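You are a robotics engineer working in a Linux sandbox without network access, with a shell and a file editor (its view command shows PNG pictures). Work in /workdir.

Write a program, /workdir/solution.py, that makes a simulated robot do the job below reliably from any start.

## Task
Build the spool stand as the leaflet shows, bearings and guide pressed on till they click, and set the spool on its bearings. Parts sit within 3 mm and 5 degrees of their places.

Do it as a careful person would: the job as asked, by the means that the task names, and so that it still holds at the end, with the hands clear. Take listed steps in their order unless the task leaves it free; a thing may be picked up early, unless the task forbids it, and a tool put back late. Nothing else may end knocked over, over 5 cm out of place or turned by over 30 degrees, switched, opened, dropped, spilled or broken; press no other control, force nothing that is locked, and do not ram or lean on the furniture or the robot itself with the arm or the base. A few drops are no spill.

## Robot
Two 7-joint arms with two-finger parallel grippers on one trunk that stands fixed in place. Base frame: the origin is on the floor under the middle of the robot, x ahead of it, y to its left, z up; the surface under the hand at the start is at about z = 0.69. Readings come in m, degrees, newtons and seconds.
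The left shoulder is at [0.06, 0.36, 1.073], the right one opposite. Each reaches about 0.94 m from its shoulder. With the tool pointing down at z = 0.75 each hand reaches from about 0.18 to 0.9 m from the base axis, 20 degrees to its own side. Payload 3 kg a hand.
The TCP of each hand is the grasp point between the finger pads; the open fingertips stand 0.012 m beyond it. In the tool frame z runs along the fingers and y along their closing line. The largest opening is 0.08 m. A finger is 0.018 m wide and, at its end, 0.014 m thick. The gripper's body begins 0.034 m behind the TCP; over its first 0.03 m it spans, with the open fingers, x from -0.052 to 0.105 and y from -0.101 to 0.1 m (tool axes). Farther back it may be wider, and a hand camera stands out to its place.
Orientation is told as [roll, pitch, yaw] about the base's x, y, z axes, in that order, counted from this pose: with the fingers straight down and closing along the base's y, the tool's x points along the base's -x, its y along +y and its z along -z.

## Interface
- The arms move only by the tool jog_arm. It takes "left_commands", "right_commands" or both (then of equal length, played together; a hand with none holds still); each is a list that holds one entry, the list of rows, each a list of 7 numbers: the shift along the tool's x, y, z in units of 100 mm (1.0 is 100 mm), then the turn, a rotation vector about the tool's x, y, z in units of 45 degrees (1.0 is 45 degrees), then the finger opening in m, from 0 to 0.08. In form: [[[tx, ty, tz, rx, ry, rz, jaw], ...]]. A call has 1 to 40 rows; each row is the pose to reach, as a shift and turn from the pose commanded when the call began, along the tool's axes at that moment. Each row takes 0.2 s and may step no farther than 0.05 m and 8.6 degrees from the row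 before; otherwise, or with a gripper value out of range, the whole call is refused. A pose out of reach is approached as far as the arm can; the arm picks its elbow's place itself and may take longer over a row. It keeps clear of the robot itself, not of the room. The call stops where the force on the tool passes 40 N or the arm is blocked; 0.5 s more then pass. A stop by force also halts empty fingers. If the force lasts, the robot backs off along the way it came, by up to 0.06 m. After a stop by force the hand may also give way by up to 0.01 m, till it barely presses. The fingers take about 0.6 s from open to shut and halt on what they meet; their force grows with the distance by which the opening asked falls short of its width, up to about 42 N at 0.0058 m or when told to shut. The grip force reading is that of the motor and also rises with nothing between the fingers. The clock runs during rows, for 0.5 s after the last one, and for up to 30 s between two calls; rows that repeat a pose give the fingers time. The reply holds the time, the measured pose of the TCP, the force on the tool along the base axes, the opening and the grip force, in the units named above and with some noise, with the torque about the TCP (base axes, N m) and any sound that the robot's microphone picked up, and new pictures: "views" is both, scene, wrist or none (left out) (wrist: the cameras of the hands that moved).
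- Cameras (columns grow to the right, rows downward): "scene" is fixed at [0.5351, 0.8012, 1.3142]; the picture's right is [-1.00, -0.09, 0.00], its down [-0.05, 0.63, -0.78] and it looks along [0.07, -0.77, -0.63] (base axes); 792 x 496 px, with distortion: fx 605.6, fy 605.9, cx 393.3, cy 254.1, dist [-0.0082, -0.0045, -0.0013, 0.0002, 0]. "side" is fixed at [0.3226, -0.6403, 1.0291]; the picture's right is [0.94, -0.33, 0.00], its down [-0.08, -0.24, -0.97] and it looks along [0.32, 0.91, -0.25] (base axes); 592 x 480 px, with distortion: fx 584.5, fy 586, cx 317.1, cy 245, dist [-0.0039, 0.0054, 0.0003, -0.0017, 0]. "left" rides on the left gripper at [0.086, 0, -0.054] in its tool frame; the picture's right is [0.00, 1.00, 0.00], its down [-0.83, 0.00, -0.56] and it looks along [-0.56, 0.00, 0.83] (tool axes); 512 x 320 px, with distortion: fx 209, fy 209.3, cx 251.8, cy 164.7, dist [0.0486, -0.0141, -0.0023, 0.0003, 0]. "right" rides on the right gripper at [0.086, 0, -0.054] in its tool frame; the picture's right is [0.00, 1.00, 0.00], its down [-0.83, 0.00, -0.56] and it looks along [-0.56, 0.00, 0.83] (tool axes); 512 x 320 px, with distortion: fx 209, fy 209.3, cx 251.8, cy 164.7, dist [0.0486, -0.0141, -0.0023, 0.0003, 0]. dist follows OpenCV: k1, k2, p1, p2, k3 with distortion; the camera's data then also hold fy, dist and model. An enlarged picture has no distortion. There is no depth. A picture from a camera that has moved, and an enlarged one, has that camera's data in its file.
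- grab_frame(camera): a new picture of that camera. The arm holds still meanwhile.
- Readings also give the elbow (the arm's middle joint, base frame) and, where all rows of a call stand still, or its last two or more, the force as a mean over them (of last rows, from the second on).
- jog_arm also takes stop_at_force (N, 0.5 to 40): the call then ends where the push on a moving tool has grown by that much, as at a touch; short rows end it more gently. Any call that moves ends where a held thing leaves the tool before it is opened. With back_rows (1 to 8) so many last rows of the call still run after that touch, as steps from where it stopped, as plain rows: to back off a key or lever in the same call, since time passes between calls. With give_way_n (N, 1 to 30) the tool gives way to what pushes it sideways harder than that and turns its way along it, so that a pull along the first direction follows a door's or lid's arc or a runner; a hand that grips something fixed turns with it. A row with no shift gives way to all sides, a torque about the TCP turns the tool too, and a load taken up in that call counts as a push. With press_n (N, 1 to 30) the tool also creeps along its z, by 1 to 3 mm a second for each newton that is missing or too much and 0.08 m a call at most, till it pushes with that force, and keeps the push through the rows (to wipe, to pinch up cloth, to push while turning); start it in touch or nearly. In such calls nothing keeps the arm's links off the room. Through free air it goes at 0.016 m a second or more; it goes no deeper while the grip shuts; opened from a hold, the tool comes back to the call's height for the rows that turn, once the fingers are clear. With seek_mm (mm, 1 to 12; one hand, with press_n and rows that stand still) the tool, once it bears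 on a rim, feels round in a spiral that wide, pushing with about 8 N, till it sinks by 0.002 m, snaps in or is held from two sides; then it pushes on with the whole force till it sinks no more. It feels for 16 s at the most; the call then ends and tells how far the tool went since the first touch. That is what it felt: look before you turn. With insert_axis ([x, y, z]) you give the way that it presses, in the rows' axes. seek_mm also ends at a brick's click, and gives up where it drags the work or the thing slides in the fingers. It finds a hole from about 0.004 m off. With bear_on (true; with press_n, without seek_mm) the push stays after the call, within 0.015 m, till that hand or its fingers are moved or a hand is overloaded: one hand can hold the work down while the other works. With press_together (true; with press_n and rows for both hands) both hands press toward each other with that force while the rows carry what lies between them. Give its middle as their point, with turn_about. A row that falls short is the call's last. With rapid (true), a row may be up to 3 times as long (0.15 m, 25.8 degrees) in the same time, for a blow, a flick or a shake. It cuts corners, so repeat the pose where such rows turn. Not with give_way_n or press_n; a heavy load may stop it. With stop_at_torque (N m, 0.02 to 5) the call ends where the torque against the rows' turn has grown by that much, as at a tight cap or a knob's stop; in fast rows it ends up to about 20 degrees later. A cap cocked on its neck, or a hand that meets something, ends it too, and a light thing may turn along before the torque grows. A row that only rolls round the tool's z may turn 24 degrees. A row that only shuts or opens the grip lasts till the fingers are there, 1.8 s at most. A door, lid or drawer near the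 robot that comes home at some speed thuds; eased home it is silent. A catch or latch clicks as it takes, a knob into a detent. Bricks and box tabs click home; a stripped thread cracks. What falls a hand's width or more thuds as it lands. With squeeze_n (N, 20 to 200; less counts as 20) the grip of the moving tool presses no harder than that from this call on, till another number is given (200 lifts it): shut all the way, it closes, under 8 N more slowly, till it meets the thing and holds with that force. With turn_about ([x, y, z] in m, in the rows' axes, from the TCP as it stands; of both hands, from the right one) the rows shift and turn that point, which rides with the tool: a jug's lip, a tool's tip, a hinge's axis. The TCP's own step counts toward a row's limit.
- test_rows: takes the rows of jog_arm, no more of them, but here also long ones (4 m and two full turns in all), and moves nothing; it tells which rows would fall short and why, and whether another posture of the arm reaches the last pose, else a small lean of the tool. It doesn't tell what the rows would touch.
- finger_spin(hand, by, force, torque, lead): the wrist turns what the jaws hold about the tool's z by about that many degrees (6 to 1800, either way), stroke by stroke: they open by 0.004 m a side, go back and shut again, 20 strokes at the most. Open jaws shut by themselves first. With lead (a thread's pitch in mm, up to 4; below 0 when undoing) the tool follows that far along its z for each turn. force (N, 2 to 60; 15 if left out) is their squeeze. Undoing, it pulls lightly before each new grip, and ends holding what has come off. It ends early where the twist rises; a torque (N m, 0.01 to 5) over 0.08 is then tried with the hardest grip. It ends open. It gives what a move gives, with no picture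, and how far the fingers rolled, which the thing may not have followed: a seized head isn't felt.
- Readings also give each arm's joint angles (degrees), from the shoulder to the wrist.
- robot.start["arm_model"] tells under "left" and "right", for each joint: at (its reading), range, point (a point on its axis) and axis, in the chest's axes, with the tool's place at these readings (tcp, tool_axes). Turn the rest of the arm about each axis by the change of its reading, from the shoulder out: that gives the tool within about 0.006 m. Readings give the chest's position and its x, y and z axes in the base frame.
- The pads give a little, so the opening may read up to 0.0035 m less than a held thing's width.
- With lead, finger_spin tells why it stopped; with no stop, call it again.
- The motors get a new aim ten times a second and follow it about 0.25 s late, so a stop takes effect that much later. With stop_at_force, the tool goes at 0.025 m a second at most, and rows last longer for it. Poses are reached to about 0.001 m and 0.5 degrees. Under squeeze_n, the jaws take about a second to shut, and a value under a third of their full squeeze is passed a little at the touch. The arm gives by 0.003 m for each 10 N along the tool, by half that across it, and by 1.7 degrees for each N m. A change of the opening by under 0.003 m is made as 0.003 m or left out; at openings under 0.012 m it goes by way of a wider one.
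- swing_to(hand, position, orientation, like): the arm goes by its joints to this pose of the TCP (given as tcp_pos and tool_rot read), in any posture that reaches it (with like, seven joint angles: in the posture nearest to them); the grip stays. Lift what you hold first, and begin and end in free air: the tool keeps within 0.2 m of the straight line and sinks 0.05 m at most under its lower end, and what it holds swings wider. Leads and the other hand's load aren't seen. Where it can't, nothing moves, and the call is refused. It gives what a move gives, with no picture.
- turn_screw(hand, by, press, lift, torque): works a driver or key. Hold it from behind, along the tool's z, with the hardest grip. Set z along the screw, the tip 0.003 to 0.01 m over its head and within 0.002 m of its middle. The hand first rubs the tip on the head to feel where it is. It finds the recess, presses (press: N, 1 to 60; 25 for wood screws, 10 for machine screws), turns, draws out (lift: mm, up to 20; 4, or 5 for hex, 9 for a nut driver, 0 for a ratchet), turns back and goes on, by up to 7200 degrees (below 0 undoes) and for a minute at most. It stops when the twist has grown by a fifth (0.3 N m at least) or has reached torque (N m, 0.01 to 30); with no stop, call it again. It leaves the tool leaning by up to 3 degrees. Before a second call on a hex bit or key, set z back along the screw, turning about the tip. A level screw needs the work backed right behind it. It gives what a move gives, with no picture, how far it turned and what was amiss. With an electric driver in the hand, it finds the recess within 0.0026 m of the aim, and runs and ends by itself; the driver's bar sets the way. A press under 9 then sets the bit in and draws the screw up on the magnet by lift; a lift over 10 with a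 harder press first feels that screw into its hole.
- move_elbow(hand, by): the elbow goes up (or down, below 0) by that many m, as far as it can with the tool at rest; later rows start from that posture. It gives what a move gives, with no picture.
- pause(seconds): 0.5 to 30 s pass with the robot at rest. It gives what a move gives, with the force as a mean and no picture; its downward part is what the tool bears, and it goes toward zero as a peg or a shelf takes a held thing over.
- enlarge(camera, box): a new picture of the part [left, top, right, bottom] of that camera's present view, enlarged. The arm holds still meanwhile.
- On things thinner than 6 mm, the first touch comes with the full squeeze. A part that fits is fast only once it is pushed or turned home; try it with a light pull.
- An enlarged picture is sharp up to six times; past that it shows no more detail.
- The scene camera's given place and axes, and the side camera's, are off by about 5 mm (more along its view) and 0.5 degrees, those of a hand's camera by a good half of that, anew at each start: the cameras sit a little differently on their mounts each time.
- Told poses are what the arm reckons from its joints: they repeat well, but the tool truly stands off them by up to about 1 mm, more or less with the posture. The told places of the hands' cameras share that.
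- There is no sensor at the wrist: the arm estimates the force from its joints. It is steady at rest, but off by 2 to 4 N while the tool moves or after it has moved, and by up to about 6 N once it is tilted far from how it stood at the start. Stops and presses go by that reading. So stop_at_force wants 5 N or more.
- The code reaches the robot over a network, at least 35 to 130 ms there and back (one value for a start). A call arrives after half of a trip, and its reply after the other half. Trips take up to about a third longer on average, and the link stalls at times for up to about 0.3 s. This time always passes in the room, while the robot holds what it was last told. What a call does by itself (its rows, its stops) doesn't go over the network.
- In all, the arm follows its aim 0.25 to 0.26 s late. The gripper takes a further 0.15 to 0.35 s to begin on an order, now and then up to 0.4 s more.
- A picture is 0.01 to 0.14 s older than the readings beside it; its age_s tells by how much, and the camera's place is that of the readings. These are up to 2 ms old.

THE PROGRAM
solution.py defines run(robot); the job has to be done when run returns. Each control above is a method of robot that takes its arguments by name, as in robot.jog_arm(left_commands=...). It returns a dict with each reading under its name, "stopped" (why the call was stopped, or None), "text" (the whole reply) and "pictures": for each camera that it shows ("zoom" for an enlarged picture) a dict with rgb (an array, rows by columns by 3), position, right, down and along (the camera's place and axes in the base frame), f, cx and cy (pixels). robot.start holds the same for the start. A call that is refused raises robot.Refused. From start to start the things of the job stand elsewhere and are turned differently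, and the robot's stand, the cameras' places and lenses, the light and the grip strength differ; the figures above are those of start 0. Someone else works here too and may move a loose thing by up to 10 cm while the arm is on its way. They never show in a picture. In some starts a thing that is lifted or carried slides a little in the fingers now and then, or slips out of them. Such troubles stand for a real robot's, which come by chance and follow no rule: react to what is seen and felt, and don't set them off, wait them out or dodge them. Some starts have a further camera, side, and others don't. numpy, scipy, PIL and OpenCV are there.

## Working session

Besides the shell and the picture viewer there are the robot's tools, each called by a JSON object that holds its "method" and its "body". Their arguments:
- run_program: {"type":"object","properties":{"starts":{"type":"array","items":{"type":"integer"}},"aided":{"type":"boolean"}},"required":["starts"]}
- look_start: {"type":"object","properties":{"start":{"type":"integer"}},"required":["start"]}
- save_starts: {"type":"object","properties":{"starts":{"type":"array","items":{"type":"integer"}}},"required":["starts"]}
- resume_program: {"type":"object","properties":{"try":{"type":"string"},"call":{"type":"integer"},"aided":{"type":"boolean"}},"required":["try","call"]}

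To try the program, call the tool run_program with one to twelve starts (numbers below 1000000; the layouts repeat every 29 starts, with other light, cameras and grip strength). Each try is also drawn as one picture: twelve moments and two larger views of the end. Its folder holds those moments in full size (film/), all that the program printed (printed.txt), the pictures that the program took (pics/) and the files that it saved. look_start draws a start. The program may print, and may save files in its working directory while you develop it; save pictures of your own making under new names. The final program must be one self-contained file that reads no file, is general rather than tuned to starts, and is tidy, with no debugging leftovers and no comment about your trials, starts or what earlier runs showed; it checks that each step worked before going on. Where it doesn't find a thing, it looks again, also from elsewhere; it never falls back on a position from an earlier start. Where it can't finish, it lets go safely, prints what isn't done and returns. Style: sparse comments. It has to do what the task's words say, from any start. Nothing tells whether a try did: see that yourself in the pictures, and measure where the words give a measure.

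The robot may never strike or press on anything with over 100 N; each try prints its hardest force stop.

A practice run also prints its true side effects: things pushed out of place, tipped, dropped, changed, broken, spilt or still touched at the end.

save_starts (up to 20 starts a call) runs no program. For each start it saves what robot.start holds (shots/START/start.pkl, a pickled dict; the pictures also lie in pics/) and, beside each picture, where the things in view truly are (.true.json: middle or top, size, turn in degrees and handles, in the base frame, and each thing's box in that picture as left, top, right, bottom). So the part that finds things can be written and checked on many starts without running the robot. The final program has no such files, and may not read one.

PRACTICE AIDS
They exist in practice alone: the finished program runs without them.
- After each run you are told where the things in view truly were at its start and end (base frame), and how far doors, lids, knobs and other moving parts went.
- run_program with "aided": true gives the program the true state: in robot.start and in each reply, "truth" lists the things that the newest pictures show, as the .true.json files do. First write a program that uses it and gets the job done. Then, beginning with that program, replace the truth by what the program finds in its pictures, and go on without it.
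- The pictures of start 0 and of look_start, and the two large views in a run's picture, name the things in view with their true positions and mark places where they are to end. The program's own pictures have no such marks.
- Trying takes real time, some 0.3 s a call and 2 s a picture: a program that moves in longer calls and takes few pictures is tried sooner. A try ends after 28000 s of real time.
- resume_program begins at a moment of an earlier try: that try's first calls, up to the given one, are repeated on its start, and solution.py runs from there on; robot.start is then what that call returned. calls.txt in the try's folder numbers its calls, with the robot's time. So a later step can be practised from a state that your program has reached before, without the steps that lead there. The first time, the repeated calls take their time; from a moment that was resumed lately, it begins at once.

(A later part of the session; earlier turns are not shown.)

```bash
cd /workdir; cat src/f_hands.py
```

```text
# ---------------------------------------------------------------- looking, reaching, picking, pressing

AGREEMENT = {"base": 0.35, "frame": 0.45, "bearing": 0.55, "guide": 0.3, "spool": 0.3}


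def round_grasps(middle, depth):
    """Grasps from all round on an upright cylinder, whose middle comes this far beyond the TCP."""
    return [hold(middle, yaw, lean) @ shift(0.0075 * np.sin(np.radians(lean)), 0, -depth)
            for lean in (0, 7, 14, 22, 30, 37) for yaw in range(0, 360, 15)]


def fit_bearing(picture, guess, spans, slack):
    """Like fit, after a search within these spans. The metal may look brighter or darker than the even seal."""
    offsets = grid(*spans, step=0.6 * MM)
    score = contrast(picture, BEARING, guess, offsets)
    if score.max() < 0.4:
        return guess, 0.0
    at, plain = guess @ shift(*offsets[score > score.max() - 0.04].mean(0)), copy.copy(picture)
    light = np.log(cv2.GaussianBlur(picture.rgb.mean(-1), None, 0.7) + 6)
    seal = np.median(picture.sample(picture.project(put(at, circle(0.0076, 24) @ [X, Y])), light))
    plain.rgb, plain.hidden = np.dstack([20 + 200 * abs(light - seal).clip(0, 0.9)] * 3), 0 * picture.hidden
    return fit(plain, BEARING, at, slack, 0.0015)


def any_bearing(picture, near, reach):
    """Like fit_bearing, for one that may lie tilted or at another height."""
    view, offsets = unit(near - picture.camera[:3, 3]), grid(reach, reach, 0, step=0.8 * MM)
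    guesses = [twist(np.r_[near + view * deeper, np.radians(tilt)]) for deeper in (-0.012, -0.005, 0.002, 0.009)
               for tilt in grid(30, 30, 0, step=10) if np.linalg.norm(tilt) < 35]
    guess = max(guesses, key=lambda at: contrast(picture, BEARING, at, offsets).max())
    return fit_bearing(picture, guess, (reach, reach, 0), (0.003, 0.003, 0.003, 8, 8, 0))


class Missing(Trouble):
    """A close look did not show a thing where it was expected."""


class NoRoom(Trouble):
    """A hand cannot get at a place."""


class Hands:
    def __init__(self, robot):
        readings = dict(robot.start)
        self.arms = self.left, self.right = Arm(robot, "left", readings), Arm(robot, "right", readings)
        self.room, self.mishaps = Room(), (Trouble, robot.Refused, ValueError)

    def costs(self, arm, poses, jaw, skip=(), least=0.003):
        """Low for tool poses that are good to come down on: clear, well within reach and upright."""
        poses = np.array(poses)
        gaps = self.room.clearance(arm, [drawn_off(p, h) for h in (0, 0.025, 0.05) for p in poses], jaw, skip)
        gaps = gaps.reshape(3, -1).min(0)
        q, _, room = arm.solve(poses)
        cost = (180 - tilt_of(poses) + 0.02 * abs(q[:, 6] - arm.read("joint angles")[6])
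                + 1.2 * (18 - room).clip(0) + 3000 * (0.013 - gaps).clip(0))
        return np.where(gaps < least, np.inf, cost)

    def best(self, arm, poses, jaw, skip=()):
        costs = self.costs(arm, poses, jaw, skip)
        if np.isinf(costs.min()):
            raise NoRoom(f"the {arm.name} hand has no room there")
        return int(costs.argmin())

    def detours(self, arm, track):
        """Bent versions of a track; first those that carry the load over bare table, well within its edges."""
        along = np.linspace(0, np.pi, len(track))
        aside = np.cross(UP, unit((track[-1] - track[0])[:3, 3] * (1, 1, 0)))
        ways = np.array([track[:, :3, 3] + np.outer(a * np.sin(along) + b * np.sin(2 * along), aside)
                         for a, b in grid(0.2, 0.08, step=0.04)])
        room = 0.03 + np.ptp(CLOUDS[arm.load.kind], axis=0).max() / 2
        risk = ((room - self.room.distance(ways, self.room.things)).clip(0) + 3 * (room + 0.03 - inset(self.room.top, ways)).clip(0)
                + 3 * (np.linalg.norm((ways - arm.shoulder)[..., :2], axis=-1) - 0.76).clip(0))
        lengths = np.linalg.norm(np.diff(ways, axis=1), axis=-1)
        order = np.argsort((lengths * (1 + 60 * (risk[:, 1:] + risk[:, :-1]))).sum(1))
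        return [np.array([pose(p[:3, :3], place) for p, place in zip(track, way)]) for way in ways[order[:2]]]

    def over_things(self, arm, track, jaw):
        """The track at heights that clear everything, or None. A load is kept low."""
        track, ends = track.copy(), track[[0, -1], 2, 3]
        heights, count = track[:, 2, 3], np.arange(len(track))
        if arm.load:
            heights[:] = TABLE + 0.02 - (track[:, 2, :3] @ arm.load.cloud.T).min(1)
        else:
            heights[:] = heights.clip(np.clip(ends[1], TABLE + 0.044, 0.9))
        heights[[0, -1]] = heights[[0, -1]].clip(ends)
        while heights.max() < 1.14:
            heights[:] = (heights - 0.018 * abs(count - count[:, None])).max(1)
            low = self.room.clearance(arm, track, jaw, any_roll=True) < 0.011
            if not low.any():
                return track
            heights[low] += 0.012

    def travel(self, arm, target, jaw=None):
        straight, jaw = arm.track(target), arm.jaw if arm.load or jaw is None else jaw
        tracks = self.detours(arm, straight) + [straight] if arm.load else [straight]
        for track in (self.over_things(arm, track, max(arm.width, jaw)) for track in tracks):
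            if track is not None:
                if jaw != arm.jaw:
                    arm.feel(track[0], step=0.03)
                    arm.jaw = jaw
                return arm.move(*track, target)
        raise NoRoom(f"the {arm.name} arm finds no clear way")

    def photo(self, arm, points=None, margin=0):
        picture = arm.photo(points, margin)
        for holder in self.arms:
            if holder.load:
                picture.hide(put(holder.pose, holder.load.cloud))
        return picture

    def see(self, arm, thing, reach=0.012):
        """Corrects the pose of a resting thing from a close picture, and returns the picture."""
        shape, guess, least = SHAPES[thing.kind], thing.level, AGREEMENT[thing.kind]
        picture = self.photo(arm, shape.points(guess), reach + 0.004)
        hidden, askew = picture.hidden.copy(), thing.askew
        for part in thing.parts:
            picture.hide(put(guess, part.cloud))
        if thing.kind == "bearing":
            at, share = fit_bearing(picture, guess, (reach, reach, 0), (0.002, 0.002, 0, 0, 0, 0))
            if share < 0.75:
                tilted, more = any_bearing(picture, guess[:3, 3], reach)
                if more > share + 0.1:
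                    at, share, askew = tilted, more, True
        elif askew:
            others = [shift(*offset) @ guess for offset in grid(2 * reach, 2 * reach, reach, step=reach)]
            at, share = fit_near(picture, shape, guess, (0.003, 0.003, 0.003, 3, 3, 3), reach / 2, others)
        else:
            at, share = fit(picture, shape, guess, (reach / 2, reach / 2, MM * (thing.kind != "guide"), 0.4, 0.4, 4), reach)
        if share < least:
            raise Missing(f"the {thing.kind} is not where it was")
        thing.at, thing.askew, picture.hidden = at, askew, hidden
        return picture

    def examine(self, thing):
        """Finds a frame's or the guide's pose afresh from above, however it lies. Returns the picture."""
        arm, middle = self.left, thing.cloud.mean(0)
        tools = [hold((*middle[:2], TABLE + 0.17), yaw) for yaw in range(0, 360, 30)]
        self.travel(arm, tools[self.best(arm, tools, OPEN)], OPEN)
        picture = self.photo(arm, grid(0.085, 0.085, 0, step=0.085) + middle)
        for other in self.room.things:
            for part in other.parts:
                picture.hide(put(other.at, part.cloud))
            if other.kind in (thing.kind, "leaflet") and other is not thing:
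                picture.hide(other.cloud)
        at, share = any_pose(picture, thing.kind)
        if share < AGREEMENT[thing.kind]:
            raise Missing(f"the {thing.kind} is not to be made out")
        thing.at, thing.height = at, at[2, 3]
        return picture

    def see_load(self, arm):
        """Corrects the pose of what the hand holds. The pads keep it square to their closing line."""
        load, shape = arm.load, SHAPES[arm.load.kind]
        picture = arm.photo(shape.points(arm.pose @ load.at), 0.012)
        if load.kind == "bearing":
            square = turn("z", bearing_of(load.at[1, :3]))
            at, share = fit_bearing(picture, picture.hand @ load.at @ square, (0.0006, 0.006, 0.006), (MM, 0.003, 0.003, 4, 0, 0))
            at = at @ inv(square)
        else:
            across, (span, turns) = abs(load.at[1, :3]), (0.024, [0]) if load.kind == "spool" else (0.008, [-15, 0, 15])
            slid = [picture.hand @ shift(*by) @ turn("y", a) @ load.at for by in grid(span, 0, span, step=0.008) for a in turns]
            slack = np.r_[0.003 - 0.002 * across, 1 + 2.5 * across]
            at, share = fit_near(picture, shape, picture.hand @ load.at, slack, 0.007, slid)
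        if share < AGREEMENT[load.kind]:
            raise Trouble(f"the {load.kind} does not sit as it should in the {arm.name} hand")
        load.at = inv(picture.hand) @ at

    def lower(self, arm, target, force=10, step=0.004):
        """Goes down until it touches. Returns how far above the target the hand ends."""
        arm.feel(target, step=step, stop_at_force=force)
        return arm.pose[2, 3] - target[2, 3]

    def pick(self, arm, thing, grasps, jaw, widths):
        """Takes a thing by the best of these grasps (in the thing's axes) and lifts it."""
        for _ in range(2):
            grasp = grasps[self.best(arm, [thing.level @ g for g in grasps], jaw, [thing])]
            hover = thing.cloud[:, 2].max() + 0.03 - (thing.level @ grasp)[2, 3]
            self.travel(arm, drawn_off(thing.level @ grasp, hover), jaw)
            self.see(arm, thing)
            if np.isfinite(self.costs(arm, [thing.level @ grasp], jaw, [thing])):
                break
        else:
            raise NoRoom(f"the {arm.name} hand has no room at the {thing.kind}")
        arm.move(drawn_off(thing.level @ grasp, hover - 0.008))
        if self.lower(arm, thing.level @ grasp) > 0.0025:
            raise Trouble(f"the fingers touched something on their way to the {thing.kind}")
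        arm.take(thing.kind, thing.level, *widths)
        self.room.things.remove(thing)
        arm.feel(raised(arm.aim, 0.025), step=0.006)

    def hand_over(self, giver, taker, grasp, jaw, widths, release):
        self.see_load(giver)
        kind, at = giver.load.kind, giver.pose @ giver.load.at
        ready = at @ grasp @ shift(0, 0, -0.09)
        if apart(taker.aim, ready)[0] > 0.05:
            self.travel(taker, ready, jaw)
        taker.jaw = jaw
        taker.move(ready, at @ grasp @ shift(0, 0, -0.04))
        taker.feel(at @ grasp, step=0.005, stop_at_force=10)
        taker.take(kind, at, *widths)
        giver.grip(release)
        giver.move(giver.aim @ shift(0, 0, -0.09), step=0.02)

    def let_go(self, arm, jaw, rise=0.03):
        arm.grip(jaw)
        arm.feel(drawn_off(arm.aim, rise), step=0.01)

    def set_down(self, arm, places, skip=()):
        """Puts the load at the best of these poses."""
        jaw, tools = min(arm.width + 0.016, OPEN), [at @ inv(arm.load.at) for at in places]
        k = self.best(arm, [raised(tool, 0.008) for tool in tools], jaw, skip)
        self.travel(arm, raised(tools[k], 0.02))
        self.lower(arm, raised(tools[k], -0.012), 6, 0.0015)
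        self.room.things.append(Thing(arm.load.kind, places[k], tilt_of(places[k]) > 1))
        self.let_go(arm, jaw)

    def push_down(self, tool, force):
        """Pushes the left hand down to a pose with this force. Returns how far above it the hand stays."""
        beyond = 0.004 + force * 0.0006
        return self.lower(self.left, raised(tool, -beyond), force, MM) - beyond

    def press(self, top, yaws, jaw, force, thing):
        """Presses on a point of a thing with the fingertips."""
        arm, tools = self.left, [hold(top + UP * 0.012, yaw) for yaw in yaws]
        tool = tools[self.best(arm, tools, jaw, [thing])]
        self.travel(arm, raised(tool, 0.03), jaw)
        arm.move(raised(tool, 0.011), step=0.005)
        left_over = self.push_down(tool, force)
        arm.feel(raised(tool, 0.03), step=0.01)
        return left_over
```

```bash
cd /workdir; cat src/a_geom.py src/b_vision.py
```

```text
import contextlib
import copy
import itertools

import cv2
import numpy as np
from scipy.ndimage import gaussian_filter1d
from scipy.spatial import ConvexHull, cKDTree
from scipy.spatial.transform import Rotation

MM, TABLE = 0.001, 0.69
X, Y, UP = np.eye(3)


class Trouble(Exception):
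    """A step did not work; the caller may look again and retry."""


# ---------------------------------------------------------------- poses (4 x 4)

def pose(rot=None, pos=(0, 0, 0)):
    out = np.eye(4)
    if rot is not None:
        out[:3, :3] = rot
    out[:3, 3] = pos
    return out


def shift(x, y, z):
    return pose(None, (x, y, z))


def turn(axis, degrees):
    axis = np.eye(3)["xyz".index(axis)] if isinstance(axis, str) else unit(axis)
    return pose(Rotation.from_rotvec(axis * np.radians(degrees)).as_matrix())


def facing(x, z, pos):
    return pose(np.stack([x, np.cross(z, x), z], 1), pos)


def twist(x):
    return pose(Rotation.from_rotvec(x[3:]).as_matrix(), x[:3])


def untwist(p):
    return np.r_[p[:3, 3], Rotation.from_matrix(p[:3, :3]).as_rotvec()]


def inv(p):
    return pose(p[:3, :3].T, -p[:3, :3].T @ p[:3, 3])


def put(p, points):
    return np.asarray(points) @ p[:3, :3].T + p[:3, 3]


def unit(v):
    v = np.asarray(v, float)
    return v / np.maximum(np.linalg.norm(v, axis=-1, keepdims=True), 1e-12)


def heading(degrees):
    return np.array([np.cos(np.radians(degrees)), np.sin(np.radians(degrees)), 0.0])


def bearing_of(v):
    return float(np.degrees(np.arctan2(v[1], v[0])))


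def wrap(degrees):
    return (degrees + 180) % 360 - 180


def flat(x, y, z, yaw):
    return shift(x, y, z) @ turn("z", yaw)


def raised(p, height):
    return shift(0, 0, height) @ p


def drawn_off(tool, height):
    """The tool this much higher, on a way that keeps its pads in their planes."""
    way = UP - tool[:3, 1] * tool[2, 1]
    return shift(*way * height / max(way[2], 0.3)) @ tool


def tilt_of(p):
    return np.degrees(np.arccos(np.clip(p[..., 2, 2], -1, 1)))


def apart(a, b):
    d = untwist(inv(a) @ b)
    return float(np.linalg.norm(d[:3])), float(np.degrees(np.linalg.norm(d[3:])))


def between(a, b, t):
    rot = a[:3, :3] @ twist(untwist(inv(a) @ b) * t)[:3, :3]
    return pose(rot, a[:3, 3] * (1 - t) + b[:3, 3] * t)


def stepped(poses, step):
    """The way through these poses, after the first, in steps of at most this length and 7 degrees."""
    path = []
    for a, b in zip(poses, poses[1:]):
        far, turned = apart(a, b)
        count = int(max(far / step, turned / 7)) + 1
        path += [between(a, b, (k + 1) / count) for k in range(count)]
    return path


DOWN = pose(np.diag([-1.0, 1.0, -1.0]))
FLIP, OVER = turn("z", 180), turn("y", 180)
CAMERA = pose(np.array([[0, -0.8273, -0.5617], [1, 0, 0], [0, -0.5617, 0.8273]]), (0.086, 0, -0.054))
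CAMERA[:3, :3] = Rotation.from_matrix(CAMERA[:3, :3]).as_matrix()


def hold(point, yaw, lean=0):
    """Tool pose at a point: fingers down, camera toward yaw + 180, the hand leaning toward yaw."""
    return flat(*point, yaw) @ turn("y", lean) @ DOWN


OPEN, STRETCHED = 0.08, 40
# ---------------------------------------------------------------- pictures and edge fitting

def tint(rgb, name):
    """How strongly pixels show a part's colour: about 0 on the table, 1 on the part."""
    r, g, b = (rgb[..., k] + 6.0 for k in range(3))
    if name == "orange":
        glare = np.interp(r, (200, 245), (1, 1.9))
        return np.minimum(glare * np.minimum((r - g) / (r + g) / 0.26, (r - b) / (r + b) / 0.40), 1.1)
    if name == "blue":
        return np.minimum((b - r) / (b + r) / 0.30, (b - g) / (b + g) / 0.14)
    if name == "teal":
        return np.minimum(np.minimum((g - r) / (g + r), (b - r) / (b + r)) / 0.28, 1.3 + (g - b) / (g + b) / 0.15)
    if name == "purple":
        return np.minimum((r - g) / (r + g) / 0.16, (b - g) / (b + g) / 0.24)
    raise ValueError(name)


class Picture:
    """An undistorted, white-balanced picture from a hand's camera."""

    def __init__(self, raw, hand, mount, white=(1, 1, 1)):
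        self.rgb = (raw["rgb"] / np.asarray(white)).astype(np.float32)
        self.f, self.centre = raw["f"], np.array([raw["cx"], raw["cy"]])
        self.size = np.array(self.rgb.shape[1::-1])
        self.hand, self.mount, self.hidden = hand, mount, np.zeros(self.rgb.shape[:2], np.uint8)

    @property
    def camera(self):
        return self.hand @ self.mount

    def project(self, points):
        q = put(inv(self.camera), points)
        return q[..., :2] / np.maximum(q[..., 2:], 1e-3) * self.f + self.centre

    def ray(self, uv):
        d = (np.asarray(uv, float) - self.centre) / self.f
        return unit(np.concatenate([d, np.ones_like(d[..., :1])], -1)) @ self.camera[:3, :3].T

    def on_level(self, uv, z):
        eye, d = self.camera[:3, 3], self.ray(uv)
        return eye + d * (z - eye[2]) / d[..., 2:]

    def sample(self, uv, image=None):
        image, spots = self.rgb if image is None else image, np.reshape(uv, (-1, 2)).astype(np.float32)
        table = np.concatenate([spots, np.zeros((1024 - len(spots) % 1024, 2), np.float32)]).reshape(-1, 1024, 2)
        values = cv2.remap(image, table, None, cv2.INTER_LINEAR, borderMode=cv2.BORDER_REPLICATE)
        return values.reshape(-1, *image.shape[2:])[:len(spots)].reshape(*np.shape(uv)[:-1], *image.shape[2:])

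    def hide(self, points):
        cv2.fillConvexPoly(self.hidden, cv2.convexHull(self.project(points).clip(-9e3, 9e3).astype(np.int32)), 1)

    def hide_fingers(self, jaw):
        for side in (-1, 1):
            for zs, ys in (((-0.008, 0.013), (-0.001, 0.016)), ((-0.035, -0.006), (0.005, 0.03))):
                self.hide(put(self.hand, [(x, side * (jaw / 2 + y), z) for x in (-0.012, 0.012) for y in ys for z in zs]))

    def shows(self, uv, margin=0):
        return ((uv > margin) & (uv < self.size - 1 - margin)).all(-1) & (self.sample(uv, self.hidden) == 0)


class Shape:
    """Sample points on a part's edges, each with the normals of the two faces that meet there.

    An OUTLINE is a silhouette of the part's colour. On a face that looks at the camera, a STEP is
    where it gets darker, and a HOLE where it does so within the part's colour."""
    OUTLINE, HOLE, STEP = range(3)

    def __init__(self, colour=None):
        self.colour, self.rows = colour, []

    def line(self, a, b, face, other, kind, step):
        a, b = np.asarray(a, float), np.asarray(b, float)
        n = max(1, int(round(np.linalg.norm(b - a) / step)))
        for t in (np.arange(n) + 0.5) / n:
            self.rows.append(np.r_[a + (b - a) * t, unit(b - a), face, other, kind])

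    def loop(self, corners, z, face, kind, step, at=np.eye(4), outward=1):
        rot = at[:3, :3]
        for a, b in zip(corners, np.roll(corners, -1, 0)):
            d = unit(np.subtract(b, a)) * outward
            self.line(put(at, [*a, z]), put(at, [*b, z]), rot @ [0, 0, face], rot @ [d[1], -d[0], 0], kind, step)

    def prism(self, corners, z0, z1, step, at=np.eye(4)):
        self.loop(corners, z1, 1, self.OUTLINE, step, at)
        self.loop(corners, z0, -1, self.OUTLINE, step, at)
        sides = [at[:3, :3] @ [d[1], -d[0], 0] for d in unit(np.roll(corners, -1, 0) - corners)]
        for corner, face, other in zip(corners, sides, np.roll(sides, 1, 0)):
            self.line(put(at, [*corner, z0]), put(at, [*corner, z1]), face, other, self.OUTLINE, step / 2)

    def ring(self, radius, z, face, kind, n, at=np.eye(4), outward=1):
        for a in np.arange(n) * 360 / n:
            out, rot = heading(a), at[:3, :3]
            self.rows.append(np.r_[put(at, out * radius + UP * z), rot @ heading(a + 90), rot @ UP * face,
                                   rot @ out * outward, kind])

    def points(self, at):
        return put(at, np.array(self.rows)[:, :3])

    def seen_from(self, eye):
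        rows = np.array(self.rows)
        point, along, face, other, kind = rows[:, :3], rows[:, 3:6], rows[:, 6:9], rows[:, 9:12], rows[:, 12]
        view = unit(eye - point)
        a, b = (view * face).sum(1), (view * other).sum(1)
        show = np.where(kind == self.OUTLINE, a * b < 0, a > 0.1)
        out = np.where((kind == self.OUTLINE)[:, None], face + other, other)
        return point[show], along[show], out[show], kind[show]


def find_edges(picture, shape, at, reach):
    """Image edges within reach (m) of the shape's own: model points, pixels, normals, and how many were due."""
    point, along, out, kind = shape.seen_from(put(inv(at), picture.camera[:3, 3]))
    uv = picture.project(put(at, point))
    keep = picture.shows(uv, 5)
    point, along, out, kind, uv = (a[keep] for a in (point, along, out, kind, uv))
    if not len(point):
        return point, uv, uv, 0
    tangent = unit(picture.project(put(at, point + along * 1e-4)) - uv)
    normal = tangent[:, ::-1] * [-1, 1]
    normal *= np.where(((picture.project(put(at, point + out * 1e-4)) - uv) * normal).sum(1) < 0, -1, 1)[:, None]
    span = np.maximum(reach * picture.f / np.linalg.norm(put(at, point) - picture.camera[:3, 3], axis=1), 1.5)
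    s = np.arange(-np.ceil(span.max()) - 4, np.ceil(span.max()) + 4.1, 0.5)
    line = uv[:, None] + s[None, :, None] * normal[:, None]
    profile = sum(picture.sample(line + k * tangent[:, None]) for k in (-2, -1, 0, 1, 2)) / 5
    slope = gaussian_filter1d(profile, 1.8, axis=1, order=1) * 2
    smooth = gaussian_filter1d(profile, 1.5, axis=1)
    inner, outer = np.roll(smooth, 5, 1), np.roll(smooth, -5, 1)
    strength = np.linalg.norm(slope, axis=-1)
    good = strength > 0.03 * np.linalg.norm(smooth, axis=-1) + 1.0
    if shape.colour:
        mine, theirs = tint(inner, shape.colour), tint(outer, shape.colour)
        coloured = (mine > 0.5) & np.where((kind == Shape.HOLE)[:, None], theirs > 0.1, theirs < mine - 0.35)
        good &= coloured | (kind == Shape.STEP)[:, None]
    good &= (outer.sum(-1) < 0.85 * inner.sum(-1)) | (kind == Shape.OUTLINE)[:, None]
    good &= (strength >= np.roll(strength, 1, 1)) & (strength >= np.roll(strength, -1, 1)) & (abs(s) <= span[:, None])
    score = good * strength * np.exp(-0.5 * (s / span[:, None]) ** 2)
    i, rows = score.argmax(1).clip(1, len(s) - 2), np.arange(len(point))
    lo, mid, hi = strength[rows, i - 1], strength[rows, i], strength[rows, i + 1]
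    offset = s[i] + 0.25 * (lo - hi) / np.minimum(lo - 2 * mid + hi, -1e-6)
    ok = score[rows, i] > 0
    return point[ok], (uv + offset[:, None] * normal)[ok], normal[ok], len(point)


def contrast(picture, shape, at, offsets, gap=0.7 * MM):
    """For each offset of the shape (in its own axes): how well its bright-to-dark steps meet the picture's."""
    rows = np.array(shape.rows)
    rows = rows[rows[:, 12] == Shape.STEP]
    light = np.log(picture.rgb.mean(-1) + 6)
    inner, outer = (picture.sample(picture.project(put(at, offsets[:, None] + rows[:, :3] + way * rows[:, 9:12])), light)
                    for way in (-gap, gap))
    return (inner - outer).clip(-0.7, 0.7).mean(1) / 0.7


def grid(*spans, step):
    return np.array(list(itertools.product(*(np.arange(-round(s / step), round(s / step) + 1) * step for s in spans))))


def misfit(picture, at, edges):
    point, pixel, normal, _ = edges
    return ((picture.project(put(at, point)) - pixel) * normal).sum(1)


def refine(residuals, x, soft):
    """Robust Gauss-Newton steps on x, which is scaled so that its prior is 0 give or take 1."""
    for _ in range(4):
        r = residuals(x)
        jac = np.stack([(residuals(x + step) - r) / 0.01 for step in np.eye(len(x)) * 0.01], 1)
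        weight = min(1, 60 / len(r)) / (soft ** 2 + r ** 2)
        x = x - np.linalg.solve(jac.T * weight @ jac + np.eye(len(x)), jac.T * weight @ r + x)
    return x


def fit(picture, shape, guess, slack, reach):
    """The part's pose from its edges, and the share of them that agree.

    slack: how far each of the guess's own six freedoms may be off (m, degrees; 0 holds it)."""
    slack, x = np.r_[slack[:3], np.radians(slack[3:])], np.zeros(6)
    scale = picture.f / np.linalg.norm(shape.points(guess).mean(0) - picture.camera[:3, 3])
    for step in (reach, reach, reach / 2, reach / 4, 0.5 * MM, 0.4 * MM):
        edges = find_edges(picture, shape, guess @ twist(x * slack), step)
        if len(edges[0]) < 8:
            return guess, 0.0
        x = refine(lambda y: misfit(picture, guess @ twist(y * slack), edges), x, max(0.5, 0.25 * step * scale))
    at = guess @ twist(x * slack)
    return at, float((abs(misfit(picture, at, edges)) < max(1, 0.2 * MM * scale)).sum() / edges[3])


def fit_near(picture, shape, guess, slack, reach, others):
    """Like fit; where few edges agree, it tries the other guesses too."""
    at, share = fit(picture, shape, guess, slack, reach)
    if share < 0.55:
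        far, more = max((fit(picture, shape, other, slack, reach) for other in others), key=lambda f: f[1])
        if more > max(share + 0.15, 0.55):
            return far, more
    return at, share


def box(x0, x1, y0, y1):
    return np.array([(x0, y0), (x1, y0), (x1, y1), (x0, y1)])


# ---------------------------------------------------------------- the parts
# Base: origin in the middle of its top, x toward the guide's socket.
# Frame: origin in the middle of its foot, half-way through the plate; y to the lobes, z along the pins.
# Bearing: origin in the middle of its upper face. Guide: origin at its foot, x through the eye.
# Spool: origin in its middle, y along its axis.

BASE_HEIGHT, BASE_OUTLINE = 0.016, box(-0.084, 0.084, -0.043, 0.043)
SLOT_X, SLOT_Y, SLOT_DEPTH, SOCKET_X = -0.012, 0.0285, 0.010, 0.070
PLATE, PIN_X, PIN_Y, PIN_TOP, BEARING_TOP = 0.008, 0.042, 0.028, 0.0135, 0.0125
EYE, SOCKET_DEPTH, SPOOL_HEIGHT = 0.067, 0.010, 0.087
LOBE = [(0.042 + 0.018 * np.cos(a), 0.032 + 0.018 * np.sin(a)) for a in np.radians(np.arange(0, 151, 15))]
FRAME_OUTLINE = np.array([(-0.06, 0), (0.06, 0), *LOBE, (0.014, 0.02), (-0.014, 0.02), *[(-x, y) for x, y in LOBE[::-1]]])
BASE_HOLES = [box(SLOT_X - 0.0603, SLOT_X + 0.0603, y - 0.0042, y + 0.0042) for y in (SLOT_Y, -SLOT_Y)]
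BASE_HOLES.append(box(SOCKET_X - 0.0052, SOCKET_X + 0.0052, -0.0052, 0.0052))


def base_shape():
    shape = Shape("blue")
    shape.prism(BASE_OUTLINE, -0.014, 0, 0.004)
    for hole in BASE_HOLES:
        shape.loop(hole, 0, 1, Shape.HOLE, 0.004, outward=-1)
    return shape


def frame_shape():
    shape = Shape("orange")
    shape.prism(FRAME_OUTLINE, -PLATE / 2, PLATE / 2, 0.003)
    return shape


def bearing_shape():
    shape = Shape()
    shape.ring(0.00586, -0.0003, 1, Shape.STEP, 24)
    shape.ring(0.00931, -0.0003, 1, Shape.STEP, 36, outward=-1)
    return shape


def circle(radius, n):
    return np.array([heading(a)[:2] * radius for a in np.arange(n) * 360 / n])


def guide_shape():
    shape = Shape("teal")
    shape.prism(box(-0.005, 0.005, -0.005, 0.005), 0, 0.055, 0.003)
    shape.prism(circle(0.011, 24), -0.005, 0.005, 0.003, facing(Y, X, (0, 0, EYE)))
    return shape


def spool_shape():
    shape = Shape("purple")
    for a in range(0, 360, 5):
        out, before, after, along = put(turn("x", 90), [heading(a + b) for b in (0, -2.5, 2.5, 90)])
        shape.line(out * 0.064 - Y * 0.018, out * 0.064 + Y * 0.018, before, after, Shape.OUTLINE, 0.003)
        for side in (-1, 1):
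            shape.rows.append(np.r_[out * 0.07 + Y * side * 0.02, along, out, -Y * side, Shape.STEP])
    return shape


BASE, FRAME, BEARING, GUIDE, SPOOL = base_shape(), frame_shape(), bearing_shape(), guide_shape(), spool_shape()
SHAPES = {"base": BASE, "frame": FRAME, "bearing": BEARING, "guide": GUIDE, "spool": SPOOL}
```

```bash
cd /workdir; cat src/e_survey.py src/g_push.py src/z_run.py; cat dev/hooks.py dev/x_run.py dev/x_drop.py dev/res.sh dev/mk.sh dev/sum.sh dev/ev.sh
```

```text
# ---------------------------------------------------------------- the overview

AREA = grid(0.32, 0.64, 0, step=0.004) + (0.72, 0.18, TABLE)
LEAFLET_LEAN = 27
BOARD_HEIGHT, BEARING_HEIGHT, ON_PEG, CRADLED = 0.004, 0.007, 0.015, 0.076
PEG_LEVEL = TABLE + BOARD_HEIGHT + ON_PEG


def footprint(outline, gap):
    """Points inside a flat outline, and points round it at this gap."""
    points = grid(0.16, 0.16, 0, step=0.003)
    contour = (np.array(outline) / MM).astype(np.float32)
    depth = np.array([cv2.pointPolygonTest(contour, tuple(p[:2] / MM), True) for p in points]) * MM
    return tuple(p[np.linspace(0, len(p) - 1, 60).astype(int)]
                 for p in (points[(depth > 0.002) & (depth < 0.014)], points[abs(depth + gap) < 0.0015]))


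def white_point(picture):
    uv = picture.project(grid(0.1, 0.25, 0, step=0.005) + (0.72, 0.25, TABLE))
    colours = picture.sample(uv)[picture.shows(uv)]
    colour = np.median(colours[colours.min(1) >= np.median(colours.min(1))], 0)
    return colour / colour.mean()


class Survey:
    """Finds the things roughly in one overview from each hand. What is found is hidden from later searches."""

    def __init__(self, pictures):
        self.pictures, self.light, self.grey, self.bare = pictures, [], [], []
        for picture in pictures:
            rgb, uv = picture.rgb, picture.project(AREA)
            light = rgb.mean(-1) / np.percentile(picture.sample(uv)[picture.shows(uv)].mean(-1), 70)
            colour = np.ptp(rgb, axis=-1) / (rgb.max(-1) + 1)
            green = (rgb[..., 1] - rgb[..., ::2].max(-1)) / (rgb[..., 1] + 1)
            shade = 1 - light / (cv2.morphologyEx(light, cv2.MORPH_CLOSE, np.ones((35, 35))) + 0.01)
            self.light.append(light)
            self.grey.append(((shade - 0.12) / 0.15).clip(0, 1) * (colour < 0.4) * (light > 0.2))
            self.bare.append(((light > 0.55) & (shade < 0.15) & (colour < 0.16) & (green < 0.03)).astype(np.float32))
        patch = (self.look(self.bare, AREA) > 0.4).reshape(len(np.unique(AREA[:, 0])), -1).astype(np.uint8)
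        _, labels, stats, _ = cv2.connectedComponentsWithStats(cv2.morphologyEx(patch, cv2.MORPH_OPEN, np.ones((3, 3))))
        self.top = ConvexHull(AREA[labels.ravel() == 1 + stats[1:, cv2.CC_STAT_AREA].argmax(), :2])
        self.area = AREA[inset(self.top, AREA) > -0.01]

    def colour(self, name):
        return [((tint(p.rgb, name) - 0.3) / 0.35).clip(0, 1) for p in self.pictures]

    def look(self, fields, points):
        total, count = 0.0, 0
        for picture, field in zip(self.pictures, fields):
            uv = picture.project(points)
            shown = picture.shows(uv)
            total, count = total + shown * picture.sample(uv, field), count + shown
        return total / np.maximum(count, 1)

    def hide(self, thing):
        for picture in self.pictures:
            picture.hide(thing.cloud)
        return thing

    def search(self, fields, height, inside, outside, yaws, spacing=1, others=None):
        """The score and pose at which the fields cover most inside points, and (the others) fewest outside ones."""
        seeds = self.area + UP * height
        seeds = seeds[self.look(fields, seeds) > 0.4][::spacing]
        best = (0.0, None)
        for yaw in yaws if len(seeds) else ():
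            score = self.look(fields, seeds[:, None] + put(turn("z", yaw), inside)).mean(1)
            hopeful = np.argsort(-score)[:100]
            score = score[hopeful] - self.look(others or fields, seeds[hopeful, None] + put(turn("z", yaw), outside)).mean(1)
            if score.max() > best[0]:
                best = (score.max(), flat(*seeds[hopeful[score.argmax()]], yaw))
        return best

    def sharpen(self, kind, *guesses):
        thing = Thing(kind, guesses[0])
        fits = [fit(p, SHAPES[kind], guess, (0.007, 0.007, 0, 0, 0, 4), 0.01) for p in self.pictures for guess in guesses]
        thing.at = max(fits, key=lambda f: f[1])[0]
        return thing

    def spool(self, height):
        """An upright spool with its middle this high over the table."""
        def arc(radius, offsets, angles):
            return np.array([(radius * np.sin(a), y, radius * np.cos(a) - 0.064) for y in offsets for a in np.radians(angles)])

        inside = arc(0.064, (-0.012, 0, 0.012), range(-110, 21, 10))
        outside = np.concatenate([arc(0.07, (-0.027, 0.027), range(-100, 21, 15)), arc(0.076, (-0.012, 0, 0.012), (-130, -120, 35, 45))])
        score, at = self.search(self.colour("purple"), height + 0.064, inside, outside, range(-90, 90, 4))
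        return [self.sharpen("spool", raised(at, -0.064))] if score > 0.4 else []

    def leaflet(self):
        """Found by the fine dark line along its foot."""
        lines = []
        for light in self.light:
            ridge = cv2.morphologyEx(np.log(cv2.blur(light, (3, 1)) + 0.03), cv2.MORPH_BLACKHAT, np.ones((7, 1)))
            lines.append((ridge / 0.05).clip(0, 1) * (light > 0.5))
        foot = grid(0, 0.21, 0, step=0.007)
        score, at = self.search(lines, 0, foot, foot - 0.012 * X, range(-25, 26), 3)
        return [self.hide(Thing("leaflet", at @ turn("y", LEAFLET_LEAN)))] if score > 0.3 else []

    def base(self):
        score, at = self.search(self.colour("blue"), 0.009, *footprint(BASE_OUTLINE, 0.012), range(0, 180, 5), 3)
        if score < 0.3:
            return []
        at = raised(at, BASE_HEIGHT - 0.009)
        return [self.sharpen("base", at, at @ FLIP)]

    def patch(self, kind):
        """Where a part's colour shows, whatever its pose."""
        score, at = self.search(self.colour(SHAPES[kind].colour), 0.012, grid(0.012, 0.012, 0, step=0.004), UP[None], [0])
        return [self.hide(Thing(kind, at @ shift(*-CLOUDS[kind].mean(0)), askew=True))] if score > 0.2 else []

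    def frames(self, count):
        found, marks = [], footprint(FRAME_OUTLINE - (0, 0.01), 0.009)
        for _ in range(count):
            score, at = self.search(self.colour("orange"), PLATE / 2, *marks, range(0, 360, 6))
            found += [self.hide(self.sharpen("frame", at @ shift(0, -0.01, 0)))] if score > 0.4 else self.patch("frame")
        return found

    def board(self):
        marks = footprint(box(-0.128, 0.128, -0.02, 0.02), 0.008)
        score, at = self.search(self.grey, BOARD_HEIGHT, *marks, range(-180, 0, 2), 2, [1 - bare for bare in self.bare])
        return [Thing("board", at)] if score > 0.3 else []

    def guide(self, yaw):
        post = np.array([(0, 0, z) for z in np.arange(-0.045, 0.008, 0.003)])
        score, at = self.search(self.colour("teal"), EYE, post, np.array([(0, 0, 0.03), (0, 0, -0.08)]), [yaw])
        return [Thing("guide", at @ shift(0, 0, BOARD_HEIGHT - EYE))] if score > 0.6 else self.patch("guide")


def any_pose(picture, kind):
    """The pose of a part that may have fallen anyhow, and the share of its edges that agree."""
    shape, random = SHAPES[kind], np.random.default_rng(0)
    coloured = cv2.blur(tint(picture.rgb, shape.colour), (3, 3)) > 0.5
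    mask = cv2.morphologyEx((coloured & (picture.hidden == 0)).astype(np.uint8), cv2.MORPH_OPEN, np.ones((5, 5)))
    if mask.sum() < 200:
        return None, 0.0
    far = 0.012 * picture.f / (picture.camera[2, 3] - TABLE)
    mask = cv2.morphologyEx(mask, cv2.MORPH_CLOSE, cv2.getStructuringElement(cv2.MORPH_ELLIPSE, (int(far) * 3 // 2 | 1,) * 2))
    rim = max(cv2.findContours(mask, cv2.RETR_EXTERNAL, cv2.CHAIN_APPROX_NONE)[0], key=cv2.contourArea)
    mask = cv2.fillPoly(0 * mask, [rim], 1)
    rim = rim[np.linspace(0, len(rim) - 1, 60).astype(int), 0].astype(np.float32)
    off = cv2.distanceTransform(1 - (mask | picture.hidden), cv2.DIST_L2, 3)
    points = shape.points(np.eye(4))
    middle = points.mean(0)
    points = (points - middle)[np.linspace(0, len(points) - 1, 110).astype(int)]
    centre = np.argwhere(mask).mean(0)[::-1]

    def costs(turns, places):
        world = np.einsum("nij,pj->npi", turns.as_matrix(), points) + places[:, None]
        uv = picture.project(world).astype(np.float32)
        missed = np.sqrt(sum((uv[:, :, None, k] - rim[:, k]) ** 2 for k in range(2)).min(1))
        aloft = (abs(world[..., 2].min(1) - TABLE - 0.008) - 0.01).clip(0)
        return (picture.sample(uv, off).clip(0, far).mean(1) + missed.clip(0, far).mean(1)) / far + 20 * aloft

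    def settle(turns, freedom):
        heights = TABLE + 0.008 * freedom[2] - (turns.as_matrix()[:, 2] @ points.T).min(1)
        places = picture.on_level(centre, heights[:, None])
        best = np.argsort(costs(turns, places))[:20]
        for spread in np.geomspace(1, 0.15, 12):
            again = np.repeat(best, 25)
            noise = random.normal(size=(len(again), 6)) * freedom * spread * (np.arange(len(again)) % 25 > 0)[:, None]
            turns, places = Rotation.from_rotvec(noise[:, 3:] * 0.15) * turns[again], places[again] + noise[:, :3] * 0.005
            cost = costs(turns, places).reshape(-1, 25)
            best = (np.arange(len(cost)) * 25 + cost.argmin(1))[np.argsort(cost.min(1))]
        return [pose(turns[k].as_matrix(), places[k]) @ shift(*-middle) for k in best[:6]]

    square = [Rotation.from_euler("z", yaw, degrees=True) * Rotation.create_group("O") for yaw in range(0, 90, 9)]
    guesses = []
    for turns, freedom in ((Rotation.concatenate(square), (1, 1, 0, 0, 0, 1)), (Rotation.random(3000, random), (1,) * 6)):
        for axis in range(3):
            guesses += settle(turns[abs(turns.as_matrix()[:, 2]).argmax(1) == axis], np.array(freedom))
    fits = [fit(picture, shape, guess, (0.006, 0.006, 0.006, 8, 8, 8), 0.004) for guess in guesses]
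    return max(fits, key=lambda f: f[1] - costs(Rotation.from_matrix([f[0][:3, :3]]), put(f[0], [middle]))[0])


# ---------------------------------------------------------------- towing the base, which is too wide to grip

HOOK_POINTS = (-0.069, -0.026, -0.017, -0.008, 0, 0.008, 0.017, 0.026, 0.045)


def hooks(x, side):
    """Tool poses, in the base's axes, that dip a corner of one open finger into a slot; the most upright first."""
    tools, tips = [], np.array([(a, b, 0.012) for a in (-0.009, 0.009) for b in (-OPEN / 2 - 0.014, OPEN / 2 + 0.014)])
    for along, across, yaw in itertools.product((10, -10, 25, -25, 40, -40), (27, 40), (0, 90, 180, 270)):
        if along * x > -0.1:
            tool = turn("y", along) @ turn("x", -side * across) @ hold((0, 0, 0), yaw)
            corner = min(put(tool, tips), key=lambda p: p[2])
            tools.append(shift(*(x, side * (SLOT_Y + MM), 0) - corner) @ tool)
    return tools


def plan_tow(room, arm, goals):
    """The straight tow, in line with its middle, that takes the base nearest to a goal: hook and shift."""
    base, goals, tows = room.one("base"), cKDTree(goals[:, :2]), []
    outline, others = base.cloud[::3, :2], cKDTree(np.concatenate([t.cloud[:, :2] for t in room.things if t is not base]))
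    least = min(0.012, others.query(outline)[0].min() - MM)
    for x, side in itertools.product(HOOK_POINTS, (-1, 1)):
        ray = np.outer(np.arange(36) * 0.01, base.level[:3, :3] @ unit((x, side * SLOT_Y, 0)))
        free = (others.query(ray[:, None, :2] + outline)[0].min(1) > least) & (inset(room.top, base.place + ray) > 0.07)
        ray = ray[np.logical_and.accumulate(free)]
        left_over = goals.query((base.place + ray)[:, :2])[0].clip(0.007)
        if len(ray) < 2 or left_over.argmin() < 2:
            continue
        ray = ray[:left_over.argmin() + 1]
        tools = hooks(x, side)
        entry = room.clearance(arm, [raised(base.level @ t, h) for t in tools for h in (0, 0.04)], OPEN, [base])
        for tool in [t for t, gap in zip(tools, entry.reshape(-1, 2).min(1)) if gap > 0.006][:8]:
            gaps = room.clearance(arm, [shift(*end) @ base.level @ tool for end in ray], OPEN, [base])
            end = np.logical_and.accumulate(gaps > 0.005).sum() - 1
            tilt = np.arccos(-tool[2, 2])
            tows.append((left_over[end] + 0.02 * tilt + 0.1 * abs(x) + 0.0002 * end, end, (tool, ray[end])))
    tows = [tow for tow in tows if tow[1] > 1]
    if not tows:
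        raise Trouble("there is no way to tow the base within reach")
    return min(tows, key=lambda tow: tow[0])[2]


def run(robot):
    Job(robot).work()


# ---- development hooks
import pickle, time as _time
np.set_printoptions(precision=2, suppress=True, linewidth=200)
_log = open('log.txt', 'w'); _n = [0]; _calls=[0]
def log(*a):
    __import__('builtins').print(f'[{_calls[0]}]', *a, file=_log); _log.flush()
def P(p):
    return f'{np.round(p[:3,3]*1000,2)} rpy{np.round(Rotation.from_matrix(p[:3,:3]).as_euler("xyz",degrees=True),2)}'
_fit = fit
def fit(picture, shape, guess, slack, reach, *a, **k):
    pictures = [picture]
    at, share = _fit(picture, shape, guess, slack, reach, *a, **k)
    _n[0] += 1
    for j, p in enumerate(pictures):
        im = p.rgb[:, :, ::-1].clip(0, 255).astype(np.uint8).copy()
        pt = shape.seen_from(put(inv(at), p.camera[:3, 3]))[0]
        for u in p.project(put(at, pt)):
            if abs(u).max() < 5000: cv2.circle(im, tuple(np.round(u).astype(int)), 1, (0, 255, 0), -1)
        cv2.putText(im, f'{share:.2f}', (440, 15), 0, 0.5, (0, 255, 255))
        cv2.imwrite(f'fit{_n[0]:03d}_{j}.jpg', im)
    d = untwist(inv(guess) @ at)
    log(f'fit{_n[0]}', shape.colour, f'share {share:.2f}', P(at), 'moved', d[:3] * 1000, np.degrees(d[3:]))
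    pickle.dump(([dict(vars(p), rgb=p.rgb.clip(0,255).astype(np.uint8)) for p in pictures], guess, slack, reach, at), open(f'fit{_n[0]:03d}.pkl', 'wb'))
    return at, share
class Spy:
    def __init__(s, robot): s.robot, s.start, s.Refused = robot, robot.start, robot.Refused; s.truth = list(robot.start.get('truth', []))
    def __getattr__(s, name):
        def call(**k):
            r = getattr(s.robot, name)(**k); _calls[0] += 1
            if r.get('truth'): s.truth = r['truth']
            if name not in ('enlarge', 'grab_frame', 'test_rows'):
                h = k.get('hand') or ('left' if 'left_commands' in k else 'right')
                extra = [l for l in r['text'].split('\n') if not l.startswith(('time', 'left_', 'right_', 'chest','stops so far')) and 'joints allow' not in l]
                log('   ', name[:3], h[0], f"t={r['time']}", np.array(r[h + '_tcp_pos']) * 1000, np.array(r[h + '_tool_rot']), 'F', np.array(r[h + '_ft_force']), 'w', r[h + '_gripper_width'], 'q', np.array(r[h + '_joint angles']).astype(int)[[2, 3, 6]], *(['HEARD', {a: b for a, b in r.items() if 'heard' in a or 'sound' in a}] if 'heard' in r['text'] else []),
                    {a: b for a, b in k.items() if 'commands' not in a} or '', ' | '.join(extra).replace('the force on the tool changed by as much as was asked; the commanded pose now lies on the row\'s line, as far along as the tool got','touch')[:300])
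            return r
        return call
def truth(robot, name):
    return [t for t in robot.start['truth'] if name in t['name']]
def tframe(t):
    return flat(*t['centre'][:2], 0.694, t['yaw']) @ shift(0, -0.025, 0)
def tool(point, yaw, lean=0):
    return flat(*point, yaw) @ turn('y', lean) @ DOWN
def snap(arm, name, points=None, margin=0.01):
    p = arm.photo(points, margin); cv2.imwrite(name + '.png', p.rgb[:, :, ::-1].clip(0, 255).astype(np.uint8)); return p
def settle(arm, target, tol=0.15 * MM):
    for _ in range(5):
        e = target[:3, 3] - arm.pose[:3, 3]
        if np.linalg.norm(e) < tol: break
        arm.move(shift(*e) @ arm.aim)
def resumed(robot, n):
    robot = Spy(robot); s = pickle.load(open(f'/workdir/shots/{n}/start.pkl', 'rb'))
    robot.start = {**s, **{k: v for k, v in robot.start.items() if k != 'pictures'}}
    return robot

_near = fit_near
def fit_near(picture, shape, guess, slack, reach, others):
    global fit
    at, share = fit(picture, shape, guess, slack, reach)
    if share < 0.55:
        keep, fit = fit, _fit
        far, more = _near(picture, shape, guess, slack, reach, others); fit = keep
        if more > share: log('<< near', round(share, 2), round(more, 2), np.round(apart(guess, far), 3)); fit(picture, shape, far, slack, reach / 4); return far, more
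    return at, share
def _traced(cls, name):
    f = getattr(cls, name)
    def g(self, *a, **k):
        log('>>', name, *[getattr(x, 'kind', getattr(x, 'name', '')) or (x if isinstance(x, (int, float)) else '') for x in a])
        if name in _SAVE: save_state(self)
        try: r = f(self, *a, **k)
        except Trouble as e: log('!!', name, e); raise
        if name == 'look_round': log('ROOM', *[f'{t.kind}{np.round(t.place*1000).astype(int)}{bearing_of(t.at[:3,0]):.0f}' + (f'/tilt{tilt_of(t.at):.0f}' if t.askew else '') for t in self.room.things if t.kind not in ('cradle','leaflet','board') and abs(t.height-PEG_LEVEL)>1e-6])
        if name == 'make_out': log('<< make_out', a[0].kind, P(a[0].at), a[0].askew, f'tilt {tilt_of(a[0].at):.0f}')
        if name == 'spool_seated' and self.room.all('spool'): log('<< seated', r, P(inv(self.base.level @ shift(SLOT_X, 0, SPOOL_HEIGHT)) @ self.room.one('spool').at))
        if name in ('press', 'lower', 'insert'): log('<<', name, round(float(r) * 1000, 2))
        return r
    setattr(cls, name, g)
for _name in 'look_round move_aside put_away make_out place_base fit_bearings fetch_bearing set_bearing insert build_side plant_guide load_spool press lower pick hand_over set_down see_load recover feel_foot find_bearings fetch_frame spool_seated lower_spool'.split(): _traced(Job, _name)
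_SAVE = 'move_aside place_base fit_bearings set_bearing build_side plant_guide load_spool hand_over recover feel_foot insert look_round'.split()
_gaps = bearing_gaps
def bearing_gaps(*a):
    r = _gaps(*a); log('<< gaps', [x if x is None else round(float(x) * 1000, 2) for x in r]); return r
_quiet = [False]
_any = any_pose
def any_pose(picture, kind):
    global fit
    keep, fit = fit, _fit
    t = _time.time(); at, share = _any(picture, kind); fit = keep
    _n[0] += 1; log(f'any{_n[0]}', kind, f'share {share:.2f} {_time.time()-t:.1f}s')
    pickle.dump(([dict(vars(picture), rgb=picture.rgb.clip(0,255).astype(np.uint8))], kind, None, None, at), open(f'any{_n[0]:03d}.pkl', 'wb'))
    im = picture.rgb[:, :, ::-1].clip(0, 255).astype(np.uint8).copy(); im[picture.hidden > 0] //= 2
    if at is not None:
        for u in picture.project(put(at, SHAPES[kind].seen_from(put(inv(at), picture.camera[:3, 3]))[0])): cv2.circle(im, tuple(np.round(u).astype(int)), 1, (0, 255, 0), -1)
    cv2.putText(im, f'{share:.2f}', (440, 15), 0, 0.5, (0, 255, 255)); cv2.imwrite(f'any{_n[0]:03d}.jpg', im)
    return at, share
def _dump(t): return t and (t.kind, t.at, t.askew, t.height)
def _undump(d):
    if d: t = Thing(*d[:3]); t.height = d[3]; return t
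def save_state(j):
    pics = {a.name: dict(j.left.robot.start['pictures'][a.name], rgb=None) for a in j.arms}
    pickle.dump(dict(pics=pics, top=j.room.top, fitted=j.fitted, things=[_dump(t) for t in j.room.things], built={k: _dump(t) for k, t in j.built.items()}, readings={k: v for k, v in j.left.readings.items() if k not in ('pictures', 'truth')},
        arms=[dict(mount=a.mount, white=a.white, aim=a.aim, jaw=a.jaw, held=getattr(a, 'held', 0), load=_dump(a.load)) for a in j.arms]), open(f'state{_calls[0]:03d}.pkl', 'wb'))
def restore(robot, run, call):
    st = pickle.load(open(f'/workdir/runs/{run}/state{call:03d}.pkl', 'rb')); robot = Spy(robot); _calls[0] = call
    robot.start = {**st['readings'], **robot.start, 'pictures': {k: dict(p, rgb=np.zeros((320, 512, 3))) for k, p in st['pics'].items()}}
    j = Job(robot); j.room.top, j.fitted = st["top"], st["fitted"]; j.room.things = [_undump(t) for t in st['things']]; j.built.update({k: _undump(t) for k, t in st['built'].items()})
    for b in j.room.all('base'): b.parts = j.built.values()
    for a, d in zip(j.arms, st['arms']): a.__dict__.update(d, load=_undump(d['load']))
    return j
_play = Arm.play
def play(self, path, **o):
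    r = _play(self, path, **o)
    d = self.pose[:3, 3] - self.aim[:3, 3]
    if np.linalg.norm(d) > 0.0015: log('      off', np.round(d * 1000, 1), round(apart(self.aim, self.pose)[1], 1))
    return r
Arm.play = play

class Halt(Exception): pass
_tr=[0]
def print(*a):
    import builtins; builtins.print(*a); log('PRINT', *a)
    _tr[0] += not any(w in str(a) for w in ('forced', 'slipped', 'built'))
    if _tr[0] > 4: raise Halt
def run(robot):
    try: Job(Spy(robot)).work()
    except Halt: pass

# forced drops (practice only): DROPS[kind] = (how many, most rows after the grip)
_rng = np.random.default_rng(int(_time.time()))
_left = {k: v[0] for k, v in DROPS.items()}; _rows = {}
_take = Arm.take
def take(self, kind, *a):
    _take(self, kind, *a)
    if not _rows.get('kind') == kind or _rows['n'] is None:
        _rows.update(kind=kind, n=int(_rng.integers(3, DROPS[kind][1])) if _left.get(kind, 0) > 0 and _rng.random() < DROPS[kind][2] else None)
Arm.take = take
_play2 = Arm.play
def play2(self, path, **o):
    if self.load and _rows.get('n') is not None and self.load.kind == _rows['kind']:
        if _rows['n'] < len(path):
            n, kind = max(1, _rows['n']), self.load.kind; _rows['n'] = None; _left[kind] -= 1
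            path = path[:n + 4][-999:]; head, path = path[:max(0, len(path) - 20)], path[max(0, len(path) - 20):]
            if head: _play2(self, head)
            back = inv(self.aim); steps = [untwist(back @ p) for p in path]
            rows = [[*map(float, s[:3] * 10), *map(float, np.degrees(s[3:]) / 45), 0.0 if k < len(steps) - 4 else min(0.08, self.held + 0.016)] for k, s in enumerate(steps)]
            rows[-1][6] = min(0.08, self.held + 0.016)
            reply = self.robot.jog_arm(**{self.name + '_commands': [rows + rows[-1:] * 3]}); self.readings.update(reply)
            self.aim, self.load, self.jaw = (self.pose if reply['stopped'] else path[-1]), None, rows[-1][6]
            log('FORCED DROP', kind, P(self.pose))
            raise Trouble(f'forced drop of the {kind}')
        _rows['n'] -= len(path)
    return _play2(self, path, **o)
Arm.play = play2
_lg = Job.let_go
def _let_go(self, *a): _rows['n'] = None; return _lg(self, *a)
Job.let_go = _let_go
TRIES = 14
#!/bin/bash
# res.sh run call firststep laststep+1 'DROPS dict'
echo "RES = ('$1', $2, $3, $4); DROPS = ${5:-{\}}" > /tmp/drops.py; /workdir/dev/mk.sh dev/hooks.py /tmp/drops.py dev/x_drop.py dev/x_run.py dev/x_res.py
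#!/bin/bash
# usage: dev/mk.sh [extra files]  -> solution.py
cd /workdir; cat src/[a-y]_*.py "$@" > solution.py; python3 -c "import ast;ast.parse(open('/workdir/solution.py').read())"
#!/bin/bash
# sum.sh rundir [from] [to]: condensed events
/workdir/dev/ev.sh "$1" ${2:-0} ${3:-9999} 260 | grep -v -E '>> (set_bear|recover|build_side|load_sp|spool_se|put_away|hand_over|feel_foot|lower_sp|plant)|HEARD|<< press|seated False' | sed 's/spool\[[^]]*\][-0-9]* //; s/rpy//' | cut -c1-170
#!/bin/bash
# ev.sh rundir [from] [to]: events only
sed 's/  */ /g' /workdir/runs/$1/log.txt | awk -v a=${2:-0} -v b=${3:-9999} '{n=substr($1,2)+0; if(n>=a&&n<=b)print}' | grep -E '>>|<<|ROOM|any[0-9]|FORCED|PRINT|HEARD' | grep -v -E 'lower |see_load|find_bear|>> (make_out|look_round|set_down|fetch_|fit_bear|press|insert|place_base)' | sed 's/.*HEARD/   HEARD/; s/{.heard.*} heard://' | cut -c1-${4:-150}
```

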